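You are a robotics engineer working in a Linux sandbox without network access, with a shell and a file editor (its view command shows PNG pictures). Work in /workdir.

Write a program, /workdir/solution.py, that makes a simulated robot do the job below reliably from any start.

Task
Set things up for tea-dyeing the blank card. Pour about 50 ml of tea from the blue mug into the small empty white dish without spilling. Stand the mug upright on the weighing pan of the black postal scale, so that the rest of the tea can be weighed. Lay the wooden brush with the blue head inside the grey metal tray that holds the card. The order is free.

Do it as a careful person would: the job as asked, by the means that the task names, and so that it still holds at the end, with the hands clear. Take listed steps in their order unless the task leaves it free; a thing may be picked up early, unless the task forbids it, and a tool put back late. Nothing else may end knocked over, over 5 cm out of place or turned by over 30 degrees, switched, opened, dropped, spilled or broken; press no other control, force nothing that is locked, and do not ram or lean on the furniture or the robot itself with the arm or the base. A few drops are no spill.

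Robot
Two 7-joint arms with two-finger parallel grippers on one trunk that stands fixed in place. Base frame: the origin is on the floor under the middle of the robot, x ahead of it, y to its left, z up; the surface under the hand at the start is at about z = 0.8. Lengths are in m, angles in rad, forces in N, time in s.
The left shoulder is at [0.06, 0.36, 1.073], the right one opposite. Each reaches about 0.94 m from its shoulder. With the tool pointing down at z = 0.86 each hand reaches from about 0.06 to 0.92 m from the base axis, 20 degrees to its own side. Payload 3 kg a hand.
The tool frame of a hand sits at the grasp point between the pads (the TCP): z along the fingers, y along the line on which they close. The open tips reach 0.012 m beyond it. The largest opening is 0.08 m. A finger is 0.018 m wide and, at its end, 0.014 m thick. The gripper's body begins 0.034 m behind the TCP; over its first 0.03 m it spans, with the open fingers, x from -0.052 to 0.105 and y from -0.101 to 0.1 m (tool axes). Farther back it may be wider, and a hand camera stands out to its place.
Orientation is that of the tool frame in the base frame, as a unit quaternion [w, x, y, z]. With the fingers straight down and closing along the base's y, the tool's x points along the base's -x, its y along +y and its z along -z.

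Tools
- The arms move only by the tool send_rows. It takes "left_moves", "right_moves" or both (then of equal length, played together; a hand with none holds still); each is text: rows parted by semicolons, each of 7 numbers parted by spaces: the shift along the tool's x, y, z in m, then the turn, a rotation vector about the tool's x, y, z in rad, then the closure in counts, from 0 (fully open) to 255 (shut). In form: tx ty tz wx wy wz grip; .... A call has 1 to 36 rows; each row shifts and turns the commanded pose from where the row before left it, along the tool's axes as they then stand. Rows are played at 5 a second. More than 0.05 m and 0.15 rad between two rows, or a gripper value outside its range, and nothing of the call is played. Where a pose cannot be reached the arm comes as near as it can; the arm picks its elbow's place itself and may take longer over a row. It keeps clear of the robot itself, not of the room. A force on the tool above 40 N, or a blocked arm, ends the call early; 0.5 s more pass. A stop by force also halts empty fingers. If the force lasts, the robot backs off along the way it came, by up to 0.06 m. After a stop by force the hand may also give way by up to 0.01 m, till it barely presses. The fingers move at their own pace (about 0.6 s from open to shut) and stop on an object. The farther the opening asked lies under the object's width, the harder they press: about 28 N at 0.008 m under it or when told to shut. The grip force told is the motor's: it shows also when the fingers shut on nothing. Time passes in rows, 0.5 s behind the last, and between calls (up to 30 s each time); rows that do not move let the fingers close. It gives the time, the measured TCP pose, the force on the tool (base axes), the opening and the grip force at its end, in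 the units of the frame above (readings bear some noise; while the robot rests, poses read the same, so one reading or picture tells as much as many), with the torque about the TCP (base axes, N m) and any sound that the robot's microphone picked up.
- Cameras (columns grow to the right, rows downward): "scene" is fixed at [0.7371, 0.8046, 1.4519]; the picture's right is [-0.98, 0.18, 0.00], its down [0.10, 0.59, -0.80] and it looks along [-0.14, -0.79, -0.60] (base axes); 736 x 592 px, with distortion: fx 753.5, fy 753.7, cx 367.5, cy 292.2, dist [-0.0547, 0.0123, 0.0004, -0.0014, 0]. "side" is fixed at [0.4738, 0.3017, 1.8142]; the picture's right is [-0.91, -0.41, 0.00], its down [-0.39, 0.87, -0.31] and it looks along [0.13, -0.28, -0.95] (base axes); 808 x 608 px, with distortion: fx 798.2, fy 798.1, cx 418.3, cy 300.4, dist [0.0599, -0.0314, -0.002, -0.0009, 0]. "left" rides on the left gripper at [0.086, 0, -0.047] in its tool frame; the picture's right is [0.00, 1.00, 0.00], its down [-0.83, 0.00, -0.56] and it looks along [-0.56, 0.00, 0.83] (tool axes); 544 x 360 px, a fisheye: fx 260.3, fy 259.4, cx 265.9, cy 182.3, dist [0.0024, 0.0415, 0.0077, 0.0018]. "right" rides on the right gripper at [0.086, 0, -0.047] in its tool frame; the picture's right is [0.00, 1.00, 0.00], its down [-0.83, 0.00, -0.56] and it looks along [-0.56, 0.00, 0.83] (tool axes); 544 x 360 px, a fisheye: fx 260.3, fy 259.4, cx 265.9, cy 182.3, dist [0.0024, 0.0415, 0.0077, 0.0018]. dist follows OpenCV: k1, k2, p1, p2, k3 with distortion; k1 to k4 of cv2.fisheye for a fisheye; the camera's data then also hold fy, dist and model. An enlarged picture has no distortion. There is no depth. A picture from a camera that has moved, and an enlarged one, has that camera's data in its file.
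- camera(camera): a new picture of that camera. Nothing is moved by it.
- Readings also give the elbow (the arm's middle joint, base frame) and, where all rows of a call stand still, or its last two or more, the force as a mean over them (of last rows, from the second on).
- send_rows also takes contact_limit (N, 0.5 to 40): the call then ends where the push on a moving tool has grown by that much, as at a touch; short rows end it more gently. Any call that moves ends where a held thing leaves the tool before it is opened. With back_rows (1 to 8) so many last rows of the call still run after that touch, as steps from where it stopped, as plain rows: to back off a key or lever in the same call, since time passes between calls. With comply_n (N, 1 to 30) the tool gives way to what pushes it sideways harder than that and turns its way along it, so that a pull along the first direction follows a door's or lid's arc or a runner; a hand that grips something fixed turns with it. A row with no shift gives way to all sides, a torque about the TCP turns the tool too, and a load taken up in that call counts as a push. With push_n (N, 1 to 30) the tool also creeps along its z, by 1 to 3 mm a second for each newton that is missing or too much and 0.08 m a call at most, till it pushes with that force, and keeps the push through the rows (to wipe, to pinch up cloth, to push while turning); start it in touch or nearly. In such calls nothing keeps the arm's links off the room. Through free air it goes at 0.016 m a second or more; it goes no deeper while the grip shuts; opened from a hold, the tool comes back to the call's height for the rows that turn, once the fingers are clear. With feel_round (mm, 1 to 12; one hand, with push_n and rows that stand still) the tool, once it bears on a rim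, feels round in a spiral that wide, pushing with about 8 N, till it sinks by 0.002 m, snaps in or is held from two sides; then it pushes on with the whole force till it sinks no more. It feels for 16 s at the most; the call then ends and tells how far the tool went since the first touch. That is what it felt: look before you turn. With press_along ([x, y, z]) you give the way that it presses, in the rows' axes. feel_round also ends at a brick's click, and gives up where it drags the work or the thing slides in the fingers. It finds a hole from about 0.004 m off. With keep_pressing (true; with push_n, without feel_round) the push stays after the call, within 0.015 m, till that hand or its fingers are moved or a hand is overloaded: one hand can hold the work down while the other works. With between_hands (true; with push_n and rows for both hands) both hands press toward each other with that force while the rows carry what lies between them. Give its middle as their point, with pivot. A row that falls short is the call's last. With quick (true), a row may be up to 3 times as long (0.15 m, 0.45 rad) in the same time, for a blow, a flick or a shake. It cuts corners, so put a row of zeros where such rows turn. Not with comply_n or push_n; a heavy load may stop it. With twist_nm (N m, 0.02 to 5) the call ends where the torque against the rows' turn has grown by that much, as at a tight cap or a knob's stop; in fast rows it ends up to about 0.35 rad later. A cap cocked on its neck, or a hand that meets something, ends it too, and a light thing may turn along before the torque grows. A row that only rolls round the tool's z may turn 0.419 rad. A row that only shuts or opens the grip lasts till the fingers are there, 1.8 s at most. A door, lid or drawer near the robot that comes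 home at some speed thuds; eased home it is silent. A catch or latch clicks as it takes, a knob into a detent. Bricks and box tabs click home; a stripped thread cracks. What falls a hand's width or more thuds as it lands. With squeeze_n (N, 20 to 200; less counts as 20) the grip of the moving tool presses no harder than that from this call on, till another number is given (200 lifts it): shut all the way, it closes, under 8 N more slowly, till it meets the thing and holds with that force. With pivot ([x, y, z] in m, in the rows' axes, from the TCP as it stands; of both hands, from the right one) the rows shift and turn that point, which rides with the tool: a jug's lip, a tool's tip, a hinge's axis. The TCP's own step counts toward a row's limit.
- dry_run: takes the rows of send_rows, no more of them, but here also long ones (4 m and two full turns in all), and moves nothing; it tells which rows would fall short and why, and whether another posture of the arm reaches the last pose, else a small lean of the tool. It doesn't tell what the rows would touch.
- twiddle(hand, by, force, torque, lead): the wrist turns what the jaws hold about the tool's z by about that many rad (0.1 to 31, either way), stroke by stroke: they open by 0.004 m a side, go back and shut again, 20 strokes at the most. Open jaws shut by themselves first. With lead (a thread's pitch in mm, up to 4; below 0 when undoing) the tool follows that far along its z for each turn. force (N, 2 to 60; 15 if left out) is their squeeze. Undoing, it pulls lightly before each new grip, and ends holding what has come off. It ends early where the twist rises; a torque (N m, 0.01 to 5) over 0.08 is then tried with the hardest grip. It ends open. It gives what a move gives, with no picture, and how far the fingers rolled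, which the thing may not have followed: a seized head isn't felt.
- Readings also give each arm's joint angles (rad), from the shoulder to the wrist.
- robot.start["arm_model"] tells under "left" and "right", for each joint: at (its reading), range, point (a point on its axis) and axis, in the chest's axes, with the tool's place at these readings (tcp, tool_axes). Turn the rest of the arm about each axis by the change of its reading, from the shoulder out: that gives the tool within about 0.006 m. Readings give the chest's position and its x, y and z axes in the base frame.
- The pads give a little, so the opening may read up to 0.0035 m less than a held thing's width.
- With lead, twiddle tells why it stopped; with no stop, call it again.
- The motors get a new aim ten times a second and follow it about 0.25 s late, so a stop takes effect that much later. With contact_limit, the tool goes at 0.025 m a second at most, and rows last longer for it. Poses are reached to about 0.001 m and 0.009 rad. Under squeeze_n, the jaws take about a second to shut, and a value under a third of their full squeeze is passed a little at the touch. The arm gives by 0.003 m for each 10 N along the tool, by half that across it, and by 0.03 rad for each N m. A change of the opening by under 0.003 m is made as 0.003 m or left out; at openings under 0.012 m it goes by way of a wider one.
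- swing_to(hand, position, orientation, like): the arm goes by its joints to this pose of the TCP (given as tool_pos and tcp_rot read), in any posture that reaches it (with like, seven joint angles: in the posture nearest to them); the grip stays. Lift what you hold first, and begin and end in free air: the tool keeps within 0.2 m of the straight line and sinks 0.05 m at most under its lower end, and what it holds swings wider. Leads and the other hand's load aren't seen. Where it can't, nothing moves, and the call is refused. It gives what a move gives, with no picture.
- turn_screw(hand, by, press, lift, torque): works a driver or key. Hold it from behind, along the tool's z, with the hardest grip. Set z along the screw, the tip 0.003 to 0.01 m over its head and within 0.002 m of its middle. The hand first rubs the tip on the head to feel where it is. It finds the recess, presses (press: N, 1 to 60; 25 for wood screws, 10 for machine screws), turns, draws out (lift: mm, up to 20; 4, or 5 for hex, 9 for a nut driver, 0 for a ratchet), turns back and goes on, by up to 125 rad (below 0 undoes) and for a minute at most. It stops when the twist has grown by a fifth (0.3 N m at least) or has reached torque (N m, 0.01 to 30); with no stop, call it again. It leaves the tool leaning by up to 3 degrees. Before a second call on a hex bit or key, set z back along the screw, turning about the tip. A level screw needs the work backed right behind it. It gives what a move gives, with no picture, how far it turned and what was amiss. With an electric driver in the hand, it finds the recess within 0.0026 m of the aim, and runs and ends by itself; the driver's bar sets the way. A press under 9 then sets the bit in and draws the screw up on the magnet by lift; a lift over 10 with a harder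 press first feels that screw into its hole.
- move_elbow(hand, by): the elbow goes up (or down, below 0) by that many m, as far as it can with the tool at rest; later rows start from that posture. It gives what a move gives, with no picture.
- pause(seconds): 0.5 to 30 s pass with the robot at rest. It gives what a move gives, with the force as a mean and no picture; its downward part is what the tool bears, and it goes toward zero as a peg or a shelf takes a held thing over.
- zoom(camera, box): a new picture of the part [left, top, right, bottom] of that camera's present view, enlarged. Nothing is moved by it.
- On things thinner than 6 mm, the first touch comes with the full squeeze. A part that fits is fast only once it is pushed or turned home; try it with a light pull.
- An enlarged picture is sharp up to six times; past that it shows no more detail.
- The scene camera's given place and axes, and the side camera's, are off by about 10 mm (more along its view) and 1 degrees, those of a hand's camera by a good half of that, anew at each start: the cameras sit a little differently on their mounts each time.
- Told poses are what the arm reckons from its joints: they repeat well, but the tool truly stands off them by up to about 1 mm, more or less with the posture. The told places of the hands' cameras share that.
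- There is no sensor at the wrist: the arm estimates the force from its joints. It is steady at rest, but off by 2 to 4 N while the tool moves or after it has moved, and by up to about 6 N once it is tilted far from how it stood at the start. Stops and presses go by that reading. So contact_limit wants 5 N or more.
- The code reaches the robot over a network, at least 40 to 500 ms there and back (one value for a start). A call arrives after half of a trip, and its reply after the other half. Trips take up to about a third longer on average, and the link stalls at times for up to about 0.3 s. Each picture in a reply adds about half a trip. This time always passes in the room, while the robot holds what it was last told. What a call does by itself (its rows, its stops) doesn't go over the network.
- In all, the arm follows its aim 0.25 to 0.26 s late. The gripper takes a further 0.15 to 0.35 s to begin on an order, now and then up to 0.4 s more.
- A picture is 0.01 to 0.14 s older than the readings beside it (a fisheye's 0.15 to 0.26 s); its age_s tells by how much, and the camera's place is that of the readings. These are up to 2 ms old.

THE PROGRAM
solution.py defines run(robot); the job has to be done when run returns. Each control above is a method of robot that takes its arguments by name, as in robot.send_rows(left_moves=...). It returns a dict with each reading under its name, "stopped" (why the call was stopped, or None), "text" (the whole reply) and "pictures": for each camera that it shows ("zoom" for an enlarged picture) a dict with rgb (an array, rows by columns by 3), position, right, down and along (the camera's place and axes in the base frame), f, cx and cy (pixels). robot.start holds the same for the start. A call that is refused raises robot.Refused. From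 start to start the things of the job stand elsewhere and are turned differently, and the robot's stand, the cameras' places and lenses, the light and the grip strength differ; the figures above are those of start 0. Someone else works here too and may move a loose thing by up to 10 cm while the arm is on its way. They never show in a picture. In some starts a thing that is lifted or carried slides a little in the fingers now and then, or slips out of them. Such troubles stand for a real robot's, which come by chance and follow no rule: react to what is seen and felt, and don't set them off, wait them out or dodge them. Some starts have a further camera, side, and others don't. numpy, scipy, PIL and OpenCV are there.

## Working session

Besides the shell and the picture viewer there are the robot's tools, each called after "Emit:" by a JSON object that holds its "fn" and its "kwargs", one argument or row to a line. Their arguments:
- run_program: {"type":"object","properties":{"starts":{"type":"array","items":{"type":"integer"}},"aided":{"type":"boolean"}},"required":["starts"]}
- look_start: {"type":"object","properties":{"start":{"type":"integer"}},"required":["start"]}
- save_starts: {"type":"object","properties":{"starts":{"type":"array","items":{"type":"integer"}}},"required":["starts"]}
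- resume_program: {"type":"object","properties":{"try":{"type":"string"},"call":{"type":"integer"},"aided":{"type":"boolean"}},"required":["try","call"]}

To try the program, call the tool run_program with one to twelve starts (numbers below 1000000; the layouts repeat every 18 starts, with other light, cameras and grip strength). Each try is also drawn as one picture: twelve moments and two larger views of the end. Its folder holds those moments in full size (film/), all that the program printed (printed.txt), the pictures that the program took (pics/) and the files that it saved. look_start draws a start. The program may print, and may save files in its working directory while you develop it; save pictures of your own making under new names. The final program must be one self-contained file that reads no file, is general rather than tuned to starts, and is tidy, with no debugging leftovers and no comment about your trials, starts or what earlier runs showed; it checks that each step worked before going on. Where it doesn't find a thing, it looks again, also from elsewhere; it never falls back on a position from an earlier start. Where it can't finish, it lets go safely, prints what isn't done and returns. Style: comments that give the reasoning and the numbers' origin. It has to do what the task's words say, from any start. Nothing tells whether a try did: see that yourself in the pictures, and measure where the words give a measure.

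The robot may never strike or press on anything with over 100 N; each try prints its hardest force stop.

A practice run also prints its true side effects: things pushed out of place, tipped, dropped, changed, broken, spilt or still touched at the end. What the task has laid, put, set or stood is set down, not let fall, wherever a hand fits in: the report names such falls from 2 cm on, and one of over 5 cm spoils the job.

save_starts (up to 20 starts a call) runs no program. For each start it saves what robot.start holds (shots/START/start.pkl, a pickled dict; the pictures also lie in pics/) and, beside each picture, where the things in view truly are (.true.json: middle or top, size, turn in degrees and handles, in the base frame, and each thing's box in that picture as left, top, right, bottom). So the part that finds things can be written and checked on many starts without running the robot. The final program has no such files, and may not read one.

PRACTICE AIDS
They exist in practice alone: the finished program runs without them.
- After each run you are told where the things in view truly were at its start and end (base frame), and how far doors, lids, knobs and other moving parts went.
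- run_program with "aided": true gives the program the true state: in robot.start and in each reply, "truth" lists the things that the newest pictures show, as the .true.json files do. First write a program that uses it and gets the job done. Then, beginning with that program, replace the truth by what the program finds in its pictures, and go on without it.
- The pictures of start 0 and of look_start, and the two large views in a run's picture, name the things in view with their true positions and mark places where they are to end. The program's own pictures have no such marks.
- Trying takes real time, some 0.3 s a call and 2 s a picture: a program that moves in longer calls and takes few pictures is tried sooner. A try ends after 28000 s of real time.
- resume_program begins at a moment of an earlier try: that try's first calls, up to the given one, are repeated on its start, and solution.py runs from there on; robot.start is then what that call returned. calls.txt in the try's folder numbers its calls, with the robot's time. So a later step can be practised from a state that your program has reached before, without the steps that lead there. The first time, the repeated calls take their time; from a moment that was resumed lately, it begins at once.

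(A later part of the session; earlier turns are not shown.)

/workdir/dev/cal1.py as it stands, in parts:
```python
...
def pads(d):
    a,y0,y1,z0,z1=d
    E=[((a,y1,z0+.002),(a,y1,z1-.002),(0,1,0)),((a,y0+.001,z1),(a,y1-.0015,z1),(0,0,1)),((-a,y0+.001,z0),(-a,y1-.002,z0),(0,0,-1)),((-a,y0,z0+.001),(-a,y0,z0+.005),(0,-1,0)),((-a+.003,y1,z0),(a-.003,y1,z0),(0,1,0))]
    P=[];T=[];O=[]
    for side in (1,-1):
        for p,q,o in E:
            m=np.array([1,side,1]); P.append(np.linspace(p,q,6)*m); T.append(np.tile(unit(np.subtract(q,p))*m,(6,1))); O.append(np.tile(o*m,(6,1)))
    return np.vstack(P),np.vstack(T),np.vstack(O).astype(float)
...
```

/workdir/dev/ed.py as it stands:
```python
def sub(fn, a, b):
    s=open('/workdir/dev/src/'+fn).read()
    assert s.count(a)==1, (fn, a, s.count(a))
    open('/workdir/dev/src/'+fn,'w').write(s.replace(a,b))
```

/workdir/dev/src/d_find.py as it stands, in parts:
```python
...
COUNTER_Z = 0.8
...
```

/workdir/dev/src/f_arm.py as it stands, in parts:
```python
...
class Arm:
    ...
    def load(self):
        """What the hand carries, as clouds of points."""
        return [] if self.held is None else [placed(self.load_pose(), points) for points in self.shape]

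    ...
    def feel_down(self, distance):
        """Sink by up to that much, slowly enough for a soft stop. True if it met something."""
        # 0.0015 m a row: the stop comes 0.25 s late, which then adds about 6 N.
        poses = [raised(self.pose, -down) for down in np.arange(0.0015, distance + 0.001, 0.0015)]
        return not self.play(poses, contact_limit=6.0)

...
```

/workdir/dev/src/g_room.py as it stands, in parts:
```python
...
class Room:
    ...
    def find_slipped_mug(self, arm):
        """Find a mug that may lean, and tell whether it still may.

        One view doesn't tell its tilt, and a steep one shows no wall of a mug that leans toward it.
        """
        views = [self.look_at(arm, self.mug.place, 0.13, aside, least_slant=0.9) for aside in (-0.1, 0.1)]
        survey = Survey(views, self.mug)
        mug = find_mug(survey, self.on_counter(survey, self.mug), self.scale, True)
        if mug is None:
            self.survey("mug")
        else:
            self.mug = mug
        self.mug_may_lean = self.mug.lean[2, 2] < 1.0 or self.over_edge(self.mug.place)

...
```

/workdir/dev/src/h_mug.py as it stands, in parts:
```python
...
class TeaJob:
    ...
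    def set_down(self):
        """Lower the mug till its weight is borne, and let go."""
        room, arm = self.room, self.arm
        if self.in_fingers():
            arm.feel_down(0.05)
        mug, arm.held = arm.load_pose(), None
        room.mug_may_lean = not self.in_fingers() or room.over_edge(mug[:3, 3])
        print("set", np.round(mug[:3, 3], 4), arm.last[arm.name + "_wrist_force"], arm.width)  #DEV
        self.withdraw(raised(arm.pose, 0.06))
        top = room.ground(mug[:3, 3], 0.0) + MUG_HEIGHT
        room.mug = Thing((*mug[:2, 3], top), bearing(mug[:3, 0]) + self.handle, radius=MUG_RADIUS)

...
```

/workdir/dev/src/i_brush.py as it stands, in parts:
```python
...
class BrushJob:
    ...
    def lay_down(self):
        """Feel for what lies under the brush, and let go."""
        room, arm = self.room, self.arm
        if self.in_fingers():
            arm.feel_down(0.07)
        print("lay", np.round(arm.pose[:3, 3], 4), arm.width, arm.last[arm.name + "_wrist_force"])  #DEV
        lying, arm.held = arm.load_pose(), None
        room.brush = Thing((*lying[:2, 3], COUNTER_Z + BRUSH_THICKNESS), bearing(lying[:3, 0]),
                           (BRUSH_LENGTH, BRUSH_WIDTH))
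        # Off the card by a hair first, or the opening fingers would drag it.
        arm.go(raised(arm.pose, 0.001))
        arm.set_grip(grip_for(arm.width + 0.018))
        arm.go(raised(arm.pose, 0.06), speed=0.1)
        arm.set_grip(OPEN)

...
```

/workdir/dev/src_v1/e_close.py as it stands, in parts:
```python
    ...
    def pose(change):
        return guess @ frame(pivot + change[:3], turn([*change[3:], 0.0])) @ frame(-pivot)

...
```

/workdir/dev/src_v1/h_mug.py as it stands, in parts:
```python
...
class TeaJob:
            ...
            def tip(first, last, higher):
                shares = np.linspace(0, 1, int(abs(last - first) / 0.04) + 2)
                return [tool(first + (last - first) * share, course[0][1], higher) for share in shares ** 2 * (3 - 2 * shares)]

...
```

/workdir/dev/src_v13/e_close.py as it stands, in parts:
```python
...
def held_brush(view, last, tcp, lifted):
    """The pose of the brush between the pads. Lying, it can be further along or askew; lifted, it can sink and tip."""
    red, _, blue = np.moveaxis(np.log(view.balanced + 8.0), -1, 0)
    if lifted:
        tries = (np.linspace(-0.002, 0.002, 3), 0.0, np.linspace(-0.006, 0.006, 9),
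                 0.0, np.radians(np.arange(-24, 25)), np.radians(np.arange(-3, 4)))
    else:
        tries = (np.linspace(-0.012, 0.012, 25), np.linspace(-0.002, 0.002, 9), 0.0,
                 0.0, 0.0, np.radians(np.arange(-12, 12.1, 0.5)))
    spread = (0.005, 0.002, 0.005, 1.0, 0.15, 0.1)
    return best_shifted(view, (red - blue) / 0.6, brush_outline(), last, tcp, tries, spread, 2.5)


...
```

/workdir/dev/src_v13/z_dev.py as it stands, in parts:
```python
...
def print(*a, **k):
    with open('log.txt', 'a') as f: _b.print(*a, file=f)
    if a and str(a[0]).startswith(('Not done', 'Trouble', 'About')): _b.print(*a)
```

View /workdir/dev/m.png

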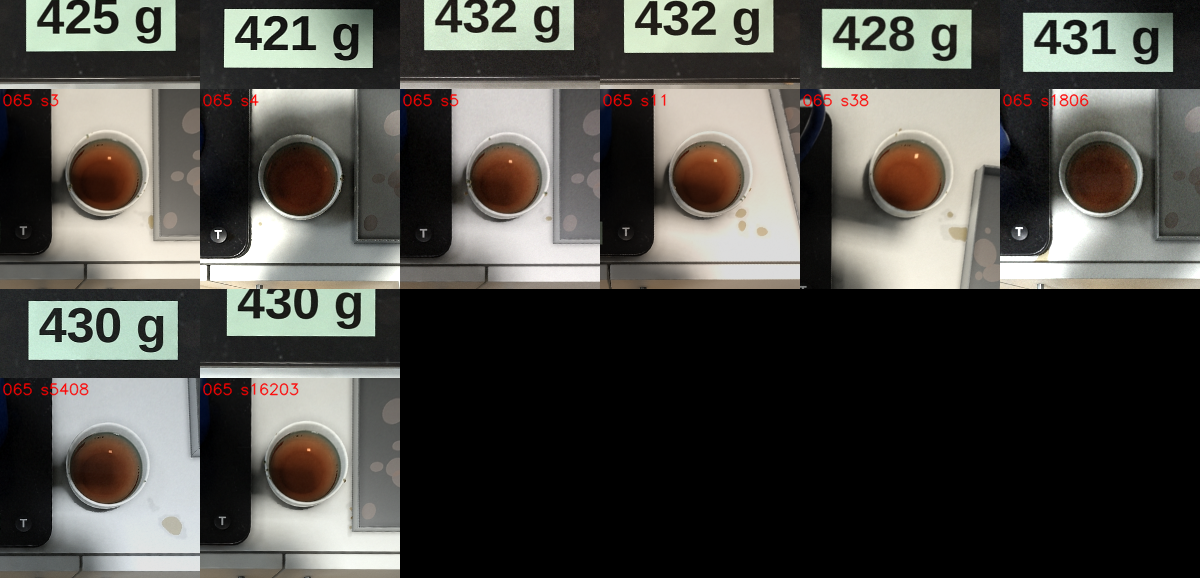

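```bash
cd /workdir/runs; grep -A40 "^pinched" 065_start4/log.txt | grep -v "^leg" | cut -c1-120 | head -34; echo; grep -n -A60 "^lay \[ 0.7599" 065_start11/log.txt | cut -c1-170 | head -50; ls 065_start11/pics/*.png | tail -22 | xargs -n1 basename | tr '\n' ' '
```

```text
pinched 0.0059
mugfit [-0.5  0.5  2.2] [0.6 1.6] 18 0.56
  held 46.2 [-37.3   0.2 -17.5] [-3.9  2.4] 0.0059
mugfit [-0.6  3.3 -0.9] [-3.4 -0.9] 19 0.74
  held 49.6 [-36.7  -3.1 -16.6] [ 0.9 -3.2] 0.0059
mugfit [-0.6  0.1  0.4] [-2.1  0.7] 24 0.67
  held 52.4 [-36.2  -3.1 -14.9] [ 1.3 -0.1] 0.0059
mugfit [-0.1  0.2  1.2] [ 0.2 -0.4] 24 0.62
  held 55.2 [-36.   -3.4 -16.1] [0.4 0.1] 0.0059
mugfit [-0.7 -0.6  0.1] [-1.5  0.1] 25 0.64
  held 58.0 [-35.4  -2.7 -14.3] [0.  0.3] 0.0059
mugfit [ 0.3 -0.2  2.5] [1.4 1.7] 23 0.7
  held 60.8 [-35.6  -2.6 -14.8] [ 0.1 -0.4] 0.0059
mugfit [0.1 0.3 1.5] [-0.4  1.9] 23 0.61
  held 63.6 [-35.8  -2.9 -14.3] [ 0.2 -0.4] 0.0059
mugfit [-0.  -0.5  0.1] [-0.  0.] 22 0.68
  held 66.4 [-35.8  -2.4 -14.3] [ 0.  -0.1] 0.0059
mugfit [-0.2 -0.1  1. ] [0.2 0.6] 23 0.7
  held 69.2 [-35.6  -2.3 -15.3] [-0.7  0.1] 0.0059
mugfit [0.6 0.2 1.7] [0.  1.8] 23 0.7
  held 72.0 [-36.2  -2.5 -15. ] [0.3 0.2] 0.0059
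mugfit [-0.1  0.1  0.1] [-1.7  0.1] 24 0.75
  held 74.8 [-36.1  -2.6 -15.1] [-0.3  0.4] 0.0059
mugfit [0.3 0.2 1.8] [-0.2  1.9] 23 0.74
  held 77.3 [-36.4  -2.8 -14.9] [ 0.2 -0.2] 0.0059
mugfit [-0.  -0.5  0.4] [0.6 0.2] 23 0.74
  held 79.7 [-36.4  -2.3 -15.3] [-0.2  0.8] 0.0059
dish [0.528 0.042 0.83 ] 0.71 0.33 0.51
mugfit [-0.5  0.5 -0.7] [-2.5 -0.6] 24 0.79

101:lay [ 0.7599 -0.1174  0.849 ] 0.0 [1.5, -0.9, -0.2]
102-again tray (array([ 0.638, -0.134,  0.814]), 12, 0.71)
103-laid [ 0.7777 -0.131   0.808 ] 138 -0.0868
104-again brush (array([ 0.7759, -0.128 ,  0.808 ]), 136, 1.69)
105-space [ 0.7712 -0.1283  0.8152] 133 ends [14.  0.]
106-grasp right 0.7 [ 0.818 -0.179  0.825] yaw -47 pitch 0.17 0.041 along -0.07
107-shows wood 20 1.0
108-shows blue 0 None
109-touch [ 0.0007 -0.0006 -0.0044] 0.006 [-0.2, -1.3, -0.3]
110-shut 0.0168
111-  lies [ 5. -2.  0.] 0.0 -0.06
112-leg 169.6 0.0 [ 0.82  -0.181  0.85 ] 0.0168
113-  hangs 169.6 [-2.  0.  5.] [24. -2.] 0.04 -66 0.0168
114-leg 173.2 0.06 [ 0.786 -0.173  0.906] 0.0168
115-  hangs 173.2 [0. 0. 1.] [-13.   2.] -0.03 -5 0.0168
116-leg 176.8 0.06 [ 0.75  -0.164  0.85 ] 0.0168
117-  hangs 176.8 [-2.  0.  6.] [22. -2.] -0.01 -59 0.0168
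118-leg 180.2 0.06 [ 0.71  -0.153  0.9  ] 0.0168
119-  hangs 180.2 [2. 0. 6.] [-10.   2.] -0.03 2 0.0168
120-there [-0.012  0.     0.   ] 0.81 [-0.012  0.     0.   ] 0.81
121-lay [ 0.7107 -0.1525  0.8286] 0.0168 [1.4, -0.8, -2.8]
122-again tray (array([ 0.638, -0.134,  0.814]), 13, 0.78)
123-laid [ 0.6432 -0.1409  0.808 ] 168 0.0192
124-wall 0.928 scale (0.600 0.186 0) tray (0.634 -0.134 13) dish None mug (0.621 0.186 144) brush (0.643 -0.140 168) ['purple(0.815 -0.382 0)', 'green(0.584 -0.346 0)', '
125-elbows 0.3581 0.4361
085_left.png 086_zoom.png 087_zoom.png 092_right.png 096_right.png 106_right.png 110_right.png 116_right.png 120_right.png 122_right.png 132_right.png 135_right.png 138_right.png 142_right.png 148_right.png 152_right.png 154_right.png 157_right.png 159_right.png 170_right.png 173_left.png 174_right.png 
```

```bash
cd /workdir/runs; python3 - <<'E'
import cv2,numpy as np
ims=[cv2.imread('065_start11/pics/%03d_right.png'%n) for n in (138,142,148,152,154,157,159,170)]
for im,n in zip(ims,(138,142,148,152,154,157,159,170)): cv2.putText(im,str(n),(5,20),0,0.6,(0,0,255),2)
ims.append(ims[-1]*0)
cv2.imwrite('/workdir/dev/m.png',np.vstack([np.hstack(ims[k:k+3]) for k in (0,3,6)]))
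E
grep -A8 "^dish \[0.528 0.042" 065_start4/log.txt | tail -9; grep -h -B3 -A0 "^pour" 064_start4/log.txt 04*_start4/log.txt 05*_start{9004,10804}/log.txt 2>/dev/null | cut -c1-100
```

```text
dish [0.528 0.042 0.83 ] 0.71 0.33 0.51
mugfit [-0.5  0.5 -0.7] [-2.5 -0.6] 24 0.79
  held 85.1 [-35.9  -2.8 -14.7] [-38.2  -0.6] 0.0059
pour 85.1 [42.9 60.8  0.8]
mugfit [-0.2  0.2  2.4] [0.6 2. ] 24 0.62
  held 94.8 [-35.7  -3.  -15.1] [0.1 0.2] 0.0059
leg 98.0 0.044 [0.471 0.17  0.911] 0.0059
mugfit [0.5 0.2 1.7] [1.3 0.5] 23 0.7
  held 98.0 [-36.2  -3.2 -14.8] [-0.6 -0.4] 0.0059
dish [0.527 0.046 0.83 ] 0.83 0.37 0.67
mugfit [-0.4 -0.4 -0.3] [ 0.2 -0.1] 45 0.84
  held 140.2 [-37.   -1.9 -16.3] [-38.5   0.4] 0.0053
pour 140.2 [42.6 60.7  1.6]
--
dish [0.532 0.044 0.83 ] 0.71 0.29 0.65
mugfit [-0.4  0.4 -0. ] [-0.2 -0.7] 22 0.82
  held 57.1 [-35.8  -3.  -15.4] [-38.2   0.1] 0.0059
pour 57.1 [42.9 61.1  0.6]
```

View /workdir/dev/m.png

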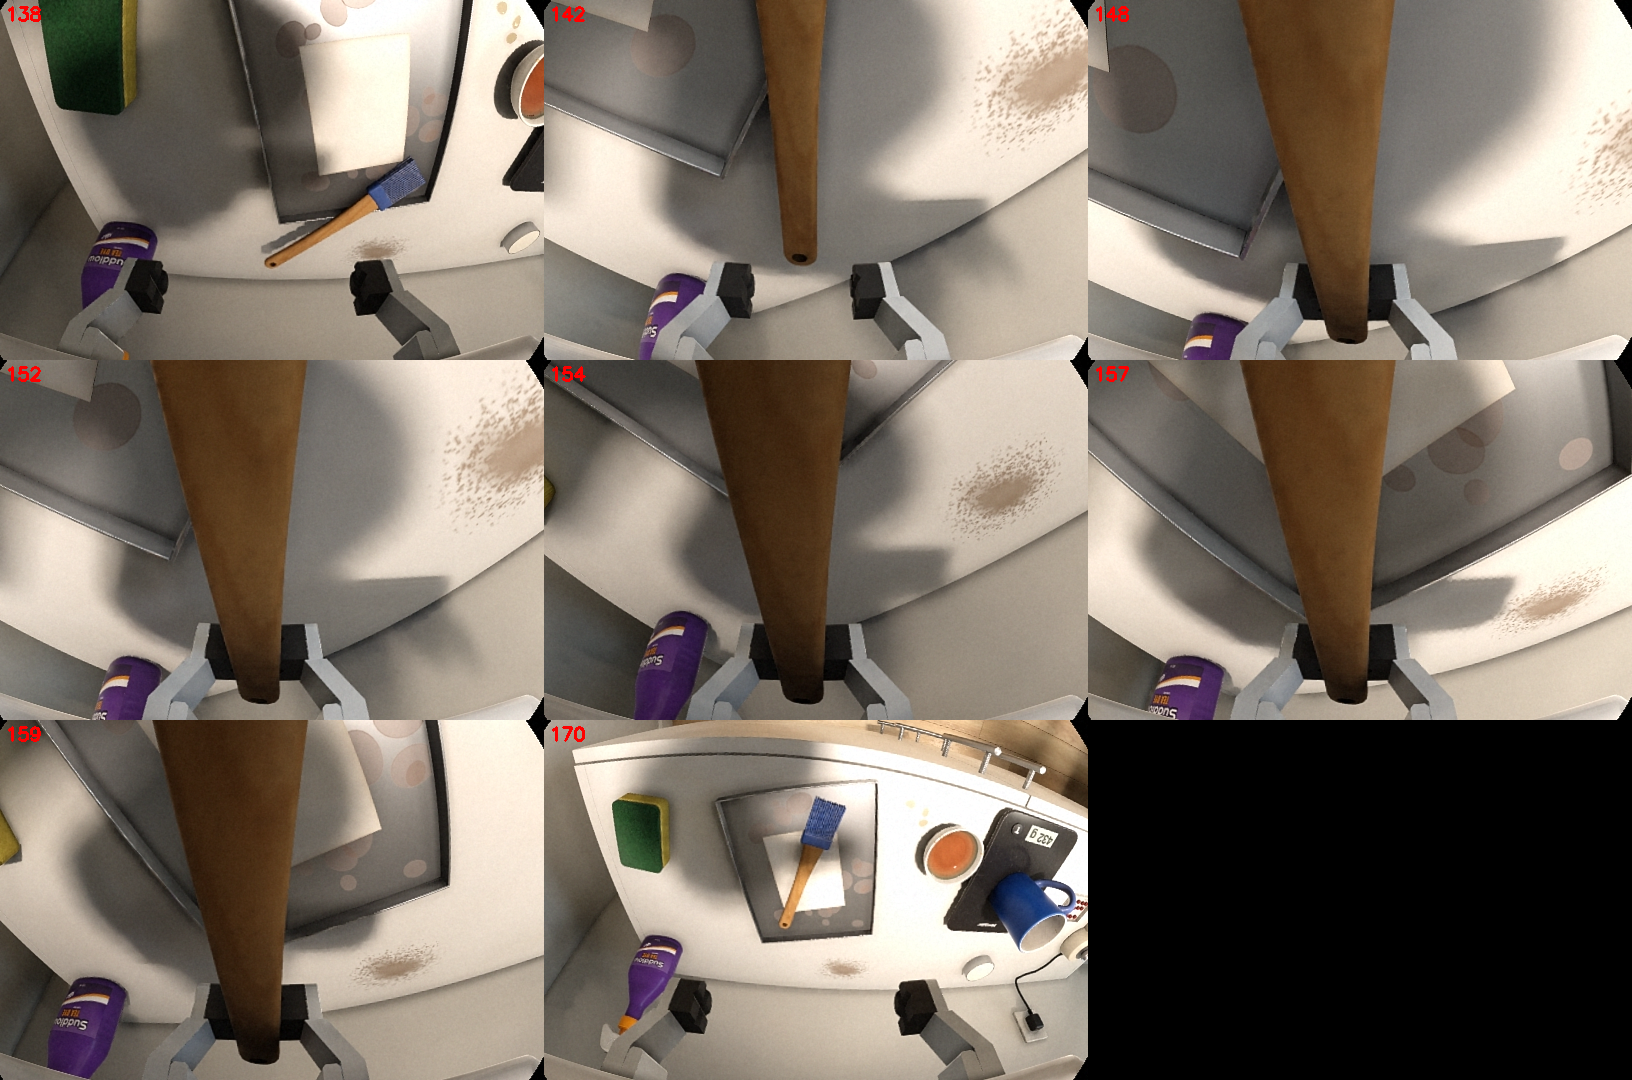

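```bash
cd /workdir/runs; python3 - <<'E'
import glob,re,numpy as np
H=[];L=[]
for f in sorted(glob.glob('0[5-6]*/log.txt')):
    for l in open(f):
        n=[float(x) for x in re.findall(r'-?\d+\.?\d*',l)]
        if l.startswith('  hangs') and len(n)==9: H.append((n[6],n[3],n[4],n[7],f[:-8],n[0]))
        if l.startswith('  lies') and len(n)==5: L.append((n[4],f[:-8],n[:4]))
h=np.array([x[0] for x in H]); print(len(h),np.histogram(h,np.arange(-0.2,0.56,0.05))[0])
print([x for x in H if x[0]<0.1 or abs(x[2])>8])
l=np.array([x[0] for x in L]); print(len(l),np.histogram(l,np.arange(-0.2,0.56,0.05))[0]); print([x for x in L if x[0]<0.1])
E
```

```text
178 [ 0  0  0  7  6  9 20 36 47 37  9  7  0  0  0]
[(0.09, 0.0, 0.0, 0.0, '051_start9011', 149.6), (0.09, -5.0, -5.0, -12.0, '051_start9012', 149.4), (0.06, -6.0, -8.0, -18.0, '051_start9012', 152.4), (0.04, -1.0, -5.0, -13.0, '051_start9013', 110.3), (0.04, -1.0, -4.0, -10.0, '051_start9013', 112.7), (0.05, -1.0, -5.0, -13.0, '051_start9013', 115.2), (0.04, -1.0, -1.0, -4.0, '051_start9013', 117.7), (0.06, -1.0, -5.0, -13.0, '051_start9013', 120.1), (0.05, -1.0, -2.0, -6.0, '051_start9013', 122.5), (0.04, 5.0, 24.0, -66.0, '065_start11', 169.6), (-0.03, 1.0, -13.0, -5.0, '065_start11', 173.2), (-0.01, 6.0, 22.0, -59.0, '065_start11', 176.8), (-0.03, 6.0, -10.0, 2.0, '065_start11', 180.2), (0.08, -3.0, 3.0, -12.0, '065_start38', 152.2), (0.08, -3.0, 3.0, -12.0, '065_start38', 155.1), (0.0, -5.0, 3.0, -13.0, '065_start38', 157.9), (0.06, -3.0, 3.0, -12.0, '065_start38', 160.8), (-0.01, -5.0, 2.0, -10.0, '065_start38', 163.8), (-0.02, -5.0, 3.0, -13.0, '065_start38', 166.8), (-0.05, -5.0, 2.0, -10.0, '065_start38', 169.8), (-0.04, -3.0, 3.0, -12.0, '065_start38', 172.7), (0.01, -5.0, 3.0, -13.0, '065_start38', 175.6)]
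32 [0 0 1 1 4 1 1 8 7 4 4 1 0 0 0]
[(0.08, '051_start9011', [-12.0, 0.5, 0.0, 0.5]), (0.03, '051_start9013', [0.0, -2.0, 0.0, 4.0]), (0.04, '062_start1806', [-2.0, -0.5, 0.0, 0.0]), (0.02, '062_start38', [-5.0, 0.0, 0.0, 1.0]), (-0.01, '062_start38', [-1.0, -1.5, 0.0, 1.0]), (-0.06, '065_start11', [5.0, -2.0, 0.0, 0.0]), (0.0, '065_start38', [-6.0, 0.5, 0.0, 0.5])]
```

```bash
cd /workdir/runs; python3 - <<'E'
import glob,re,numpy as np
rows=[]
for f in sorted(glob.glob('0[4-6]*/log.txt')):
    if int(f[:3]) in (63,64) or int(f[:3])<44: continue
    L=open(f).read().split('\n'); num=lambda l:[float(x) for x in re.findall(r'-?\d+\.?\d*',l)]
    for i,l in enumerate(L):
        if l.startswith('pour '):
            pin=[x for x in L[:i] if x.startswith('pinch ')][-1]; v0=[x for x in L[:i] if x.startswith('volume')][-1]; v1=[x for x in L[i:] if x.startswith('volume')]
            held=[x for x in L[:i] if x.startswith('  held')][-1]
            if v1: rows.append((round(np.arccos(min(1,-num(pin)[-1])),2),f[:-8],pin.split()[1],num(v0)[0],num(v1[0])[0],num(l)[3],num(held)[1:4]))
            break
for r in sorted(rows)[-14:]: print(r)
A=np.array([(r[0],r[3],r[4],r[5]) for r in rows]); print(len(A))
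for m in (A[:,0]<0.2,A[:,0]>=0.2): print(m.sum(),np.percentile(A[m,1]-A[m,2],[0,10,50,90,100]),np.percentile(A[m,2],[0,10,50,90,100]))
E
```

```text
(np.float64(0.2), '053_start10800', 'left', 180.1, 131.2, 1.7, [-36.7, 4.0, -15.3])
(np.float64(0.2), '053_start12600', 'left', 182.9, 137.6, 2.4, [-37.0, 1.9, -14.6])
(np.float64(0.28), '044_start9002', 'left', 176.4, 122.8, 1.6, [-36.1, 0.6, -16.8])
(np.float64(0.28), '051_start9014', 'left', 180.1, 132.1, 3.4, [-37.2, 3.7, -13.6])
(np.float64(0.28), '062_start38', 'left', 180.1, 133.0, 0.9, [-36.0, 1.2, -16.3])
(np.float64(0.28), '065_start38', 'left', 180.1, 128.4, 1.3, [-36.0, 0.2, -16.4])
(np.float64(0.4), '044_start9001', 'left', 177.3, 124.7, 2.7, [-36.7, 2.6, -15.0])
(np.float64(0.4), '044_start9004', 'right', 180.1, 126.5, 2.2, [-36.1, -2.3, -15.1])
(np.float64(0.4), '044_start9006', 'right', 179.2, 131.2, 1.9, [-36.2, -3.8, -14.8])
(np.float64(0.4), '051_start9015', 'left', 180.1, 131.2, 1.0, [-36.2, 0.7, -13.9])
(np.float64(0.4), '051_start9016', 'left', 182.9, 138.5, 2.2, [-36.4, 3.0, -13.6])
(np.float64(0.4), '062_start1806', 'right', 181.0, 130.2, 2.5, [-36.6, -3.6, -13.3])
(np.float64(0.4), '065_start1806', 'right', 181.0, 133.0, 2.1, [-36.7, -4.3, -16.2])
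(np.float64(0.4), '065_start4', 'right', 177.3, 119.2, 0.8, [-35.9, -2.8, -14.7])
33
18 [44.4  45.2  48.   54.77 57.2 ] [120.1  122.26 132.1  135.8  137.6 ]
15 [44.4  46.02 48.9  53.6  58.1 ] [119.2  123.56 131.2  135.76 138.5 ]
```

```bash
cd /workdir/dev; cat > /tmp/e.py <<'E'
import sys; sys.path.insert(0,'/workdir/dev')
from ed import sub
sub('e_close.py','''    """The pose of the brush between the pads. Lying, it can be further along or askew; lifted, it can sink and tip."""
''','''    """The pose of the brush between the pads.

    Lying, it can be further along or askew. Lifted, it can sink and tip, or sit higher if it was propped up.
    """
''')
sub('e_close.py','np.linspace(-0.006, 0.006, 9),','np.linspace(-0.006, 0.018, 17),')
sub('i_brush.py','arm.feel_down(0.07)','arm.feel_down(arm.pose[2, 3] - COUNTER_Z)')
sub('h_mug.py','arm.feel_down(0.05)','arm.feel_down(arm.load()[0][:, 2].min() - COUNTER_Z + 0.02)')
E
python3 /tmp/e.py; ./build.sh "DEVOPT.update(record=False,display=False,skip='TeaJob')"; sed -n 120,134p /workdir/runs/065_start11/calls.txt | cut -c1-80
```

```text
2082 /workdir/solution.py
120 159.7 s camera
121 161.8 s send_rows
122 164.2 s send_rows
123 165.2 s send_rows
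124 166.3 s send_rows
125 166.4 s camera
126 168.0 s send_rows
127 168.1 s dry_run
128 169.6 s send_rows
129 169.6 s camera
130 173.2 s send_rows
131 173.2 s camera
132 176.8 s send_rows
133 176.9 s camera
134 180.2 s send_rows
```

```bash
sed -n 100,116p /workdir/runs/065_start11/calls.txt | cut -c1-80; grep -n "^lay\|hangs" /workdir/runs/065_start11/log.txt | head -3
```

```text
100 135.9 s send_rows
101 135.9 s camera
102 137.5 s send_rows
103 137.5 s camera
104 139.5 s send_rows
105 140.5 s send_rows
106 141.6 s send_rows
107 143.4 s send_rows
108 144.8 s send_rows
109 145.1 s dry_run
110 148.3 s send_rows
111 148.3 s camera
112 150.4 s dry_run
113 152.8 s send_rows
114 152.9 s camera
115 153.1 s dry_run
116 154.9 s send_rows
96:  hangs 135.9 [ 0.  0. -3.] [-2. -1.] 0.37 -7 0.0218
98:  hangs 137.5 [ 2.  0. -1.] [-2. -1.] 0.37 -6 0.0218
101:lay [ 0.7599 -0.1174  0.849 ] 0.0 [1.5, -0.9, -0.2]
```

Emit:
{"fn": "resume_program", "kwargs": {
  "try": "065_start11",
  "call": 108
}}

```text
start 11: the program crashed; ended at 145 s after 0 calls; force stops 0; side effects: none; picture: runs/066_start11/film.png
truly, at the start (base frame, m): mug middle [0.805, 0.082, 0.847], turned 136.0 degrees; dye dish middle [0.58, 0.046, 0.815], turned -90.0 degrees; postal scale pan top [0.628, 0.186, 0.818], turned -90.0 degrees; paste brush middle [0.865, -0.154, 0.806], turned 117.0 degrees; dyeing tray top [0.646, -0.133, 0.802], turned -168.0 degrees; spray bottle trigger middle [0.83, -0.353, 0.98], turned to -0.0 degrees (shut 0.0, open 20.0); sponge middle [0.59, -0.35, 0.816]; dyeing tray middle [0.646, -0.133, 0.807], turned -168.0 degrees; blank dyeing card middle [0.646, -0.133, 0.802], turned -165.0 degrees; spray bottle middle [0.83, -0.384, 0.912], turned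 -90.0 degrees; postal scale middle [0.61, 0.186, 0.809], turned -90.0 degrees; postal scale tare button middle [0.524, 0.131, 0.819], slid to -0.0 (shut 0.0, open 0.002); wax pellet middle [0.629, 0.401, 0.805], turned -39.0 degrees; wax pellet middle [0.651, 0.404, 0.805], turned 29.0 degrees; wax pellet middle [0.631, 0.423, 0.805], turned -56.0 degrees; wax pellet middle [0.669, 0.406, 0.805], turned 97.0 degrees
truly, at the end (base frame, m): mug middle [0.61, 0.196, 0.865], turned 136.0 degrees; dye dish middle [0.58, 0.046, 0.815], turned -90.0 degrees; postal scale pan top [0.628, 0.186, 0.818], turned -90.0 degrees; paste brush middle [0.77, -0.129, 0.82], turned 133.0 degrees; dyeing tray top [0.646, -0.133, 0.802], turned -168.0 degrees; dyeing tray middle [0.646, -0.133, 0.807], turned -168.0 degrees; blank dyeing card middle [0.646, -0.133, 0.802], turned -165.0 degrees; spray bottle trigger middle [0.83, -0.353, 0.98], turned to -0.0 degrees (shut 0.0, open 20.0); spray bottle middle [0.83, -0.384, 0.912], turned -90.0 degrees; sponge middle [0.59, -0.35, 0.816]; bee seal die middle [0.55, 0.51, 0.844], turned -90.0 degrees; postal scale middle [0.61, 0.186, 0.809], turned -90.0 degrees; postal scale tare button middle [0.524, 0.131, 0.819], slid to -0.0 (shut 0.0, open 0.002); right supply cupboard door middle [0.487, -0.148, 0.64], turned to 0.0 degrees (shut 0.0, open 108.0); stone tile middle [0.56, 0.62, 0.804], turned -90.0 degrees; paste tin middle [0.84, 0.266, 0.811], turned -90.0 degrees
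truly, parts that move: spray bottle trigger turns from 0 (shut) to 20 (open) degrees: -0 at the start, -0 to -0 on the way, -0 at the end; postal scale tare button slides from 0 (shut) to 2 (open) mm: -0 at the start, -0 to -0 on the way, -0 at the end; right supply cupboard door turns from 0 (shut) to 108 (open) degrees: 0 at the start, 0 to 0 on the way, 0 at the end
Traceback (most recent call last):
  File "solution.py", line 2028, in run
    room = Room(robot)
  File "solution.py", line 1013, in __init__
    self.old_views = [arm.view_of(robot.start["pictures"][arm.name]) for arm in self.arms]
                                  ~~~~~~~~~~~~~~~~~~~~~~~^^^^^^^^^^
KeyError: 'left'
```

```bash
cd /workdir/dev; cat >> src/z_dev.py <<'E'
_run0 = run
def run(robot):
    for c in ("left", "right"):
        if c not in robot.start["pictures"]: robot.start["pictures"][c] = robot.camera(camera=c)["pictures"][c]
    _run0(robot)
E
./build.sh "DEVOPT.update(record=False,display=False,skip='TeaJob')"
```

```text
2087 /workdir/solution.py
```

Emit:
{"fn": "resume_program", "kwargs": {
  "try": "065_start11",
  "call": 108
}}

```text
start 11: the program ran to its end; ended at 233 s after 45 calls; force stops 0; side effects: none; picture: runs/067_start11/film.png
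truly, at the start (base frame, m): mug middle [0.805, 0.082, 0.847], turned 136.0 degrees; dye dish middle [0.58, 0.046, 0.815], turned -90.0 degrees; postal scale pan top [0.628, 0.186, 0.818], turned -90.0 degrees; paste brush middle [0.865, -0.154, 0.806], turned 117.0 degrees; dyeing tray top [0.646, -0.133, 0.802], turned -168.0 degrees; spray bottle trigger middle [0.83, -0.353, 0.98], turned to -0.0 degrees (shut 0.0, open 20.0); sponge middle [0.59, -0.35, 0.816]; dyeing tray middle [0.646, -0.133, 0.807], turned -168.0 degrees; blank dyeing card middle [0.646, -0.133, 0.802], turned -165.0 degrees; spray bottle middle [0.83, -0.384, 0.912], turned -90.0 degrees; postal scale middle [0.61, 0.186, 0.809], turned -90.0 degrees; postal scale tare button middle [0.524, 0.131, 0.819], slid to -0.0 (shut 0.0, open 0.002); wax pellet middle [0.629, 0.401, 0.805], turned -39.0 degrees; wax pellet middle [0.651, 0.404, 0.805], turned 29.0 degrees; wax pellet middle [0.631, 0.423, 0.805], turned -56.0 degrees; wax pellet middle [0.669, 0.406, 0.805], turned 97.0 degrees
truly, at the end (base frame, m): mug middle [0.61, 0.196, 0.865], turned 136.0 degrees; dye dish middle [0.58, 0.046, 0.815], turned -90.0 degrees; postal scale pan top [0.628, 0.186, 0.818], turned -90.0 degrees; paste brush middle [0.641, -0.131, 0.808], turned 167.0 degrees; dyeing tray top [0.646, -0.133, 0.802], turned -168.0 degrees; bee seal die middle [0.55, 0.51, 0.844], turned -90.0 degrees; sponge middle [0.59, -0.35, 0.816]; stone tile middle [0.56, 0.62, 0.804], turned -90.0 degrees; wax pellet middle [0.631, 0.423, 0.805], turned -56.0 degrees; wax pellet middle [0.633, 0.442, 0.805], turned -73.0 degrees; wax pellet middle [0.629, 0.401, 0.805], turned -39.0 degrees; wax pellet middle [0.634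, 0.457, 0.805], turned -90.0 degrees; wax pellet middle [0.647, 0.454, 0.805], turned -22.0 degrees; wax pellet middle [0.647, 0.439, 0.805], turned -5.0 degrees; wax pellet middle [0.649, 0.424, 0.805], turned 12.0 degrees; wax pellet tray middle [0.65, 0.43, 0.806], turned -90.0 degrees
truly, parts that move: spray bottle trigger turns from 0 (shut) to 20 (open) degrees: -0 at the start, -0 to -0 on the way, -0 at the end; postal scale tare button slides from 0 (shut) to 2 (open) mm: -0 at the start, -0 to -0 on the way, -0 at the end; right supply cupboard door turns from 0 (shut) to 108 (open) degrees: 0 at the start, 0 to 0 on the way, 0 at the end
```

```bash
cut -c1-150 /workdir/runs/067_start11/log.txt
```

```text
wall 0.926 scale (0.600 0.186 0) tray (0.642 -0.130 12) dish None mug (0.619 0.187 140) brush (0.774 -0.134 134) ['purple(0.825 -0.370 0)', 'green(0.5
again brush (array([ 0.7759, -0.1272,  0.808 ]), 136, 1.7)
space [ 0.7702 -0.1276  0.8165] 133 ends [17.  0.]
grasp right 0.71 [ 0.818 -0.178  0.828] yaw -47 pitch 0.18 0.037 along -0.07
shows wood 20 1.0
shows blue 0 None
touch [ 0.0002 -0.0008 -0.0044] 0.006 [-0.7, 0.0, -0.9]
shut 0.0166
  lies [-4. -2.  0.] 0.5 -0.06
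leg 187.9 0.0 [ 0.818 -0.179  0.85 ] 0.0164
  hangs 187.9 [ 2.  0. 12.] [0. 1.] 0.13 12 0.0164
leg 190.4 0.059 [ 0.782 -0.17   0.848] 0.0164
  hangs 190.4 [ 2.  0. 14.] [1. 1.] 0.1 11 0.0164
leg 193.0 0.059 [ 0.746 -0.159  0.849] 0.0164
  hangs 193.0 [ 2.  0. 12.] [0. 1.] 0.06 12 0.0164
leg 195.5 0.059 [ 0.706 -0.147  0.85 ] 0.0164
  hangs 195.5 [-2.  0. 12.] [1. 1.] 0.08 9 0.0164
there [-0.01  -0.008  0.   ] 0.6 [-0.026  0.002  0.   ] 0.66
stopped right 202.7 stopped in row 27 (right hand): the force on the tool changed by as much as was asked; the commanded pose now lies on the row's li
lay [ 0.7078 -0.1465  0.8155] 0.0164 [-1.3, -1.1, -1.1]
again tray (array([ 0.636, -0.134,  0.814]), 13, 0.79)
laid [ 0.6422 -0.1327  0.808 ] 166 0.0172
wall 0.926 scale (0.600 0.186 0) tray (0.634 -0.134 13) dish None mug (0.619 0.186 140) brush (0.641 -0.132 167) ['purple(0.815 -0.381 0)', 'green(0.5
elbows 0.3581 0.4461
```

```bash
cd /workdir/dev; python3 - <<'E'
from ed import sub
sub('g_room.py','Find a mug that may lean, and tell whether it still may.','Find a mug that may lean, and note whether it still may.')
E
./build.sh final; cp ../solution.py final_v4.py; rm -rf src_v14; cp -r src src_v14; awk 'length>120' ../solution.py; grep -c DEV ../solution.py; grep -n "print(" ../solution.py; python3 - <<'E'
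import ast,re,collections
src=open('/workdir/solution.py').read(); t=ast.parse(src)
defs=set()
for n in ast.walk(t):
    if isinstance(n,(ast.FunctionDef,ast.ClassDef)): defs.add(n.name)
    if isinstance(n,ast.Name) and isinstance(n.ctx,ast.Store): defs.add(n.id)
    if isinstance(n,ast.Attribute) and isinstance(n.ctx,ast.Store): defs.add(n.attr)
used=collections.Counter()
for n in ast.walk(t):
    if isinstance(n,ast.Name) and isinstance(n.ctx,ast.Load): used[n.id]+=1
    if isinstance(n,ast.Attribute) and isinstance(n.ctx,ast.Load): used[n.attr]+=1
print('unused',sorted(d for d in defs if not used[d]))
for f in ast.walk(t):
    if isinstance(f,ast.FunctionDef):
        loads={n.id for n in ast.walk(f) if isinstance(n,ast.Name) and isinstance(n.ctx,ast.Load)}
        st={n.id for n in ast.walk(f) if isinstance(n,ast.Name) and isinstance(n.ctx,ast.Store)}|{a.arg for a in f.args.args}
        u=st-loads-{'_','self'}
        if u: print(f.name,u)
E
grep -n -i -E "start [0-9]|trial|earlier run|debug" ../solution.py
```

```text
2002 /workdir/solution.py
0
1485:            print(f"About {self.volume - volume:.0f} ml of tea were spilt.")
1984:        print(f"{type(trouble).__name__}: {trouble}")
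2002:        print("Not done:", "; ".join(job.undone()))
unused ['_', '__init__', 'run']
```

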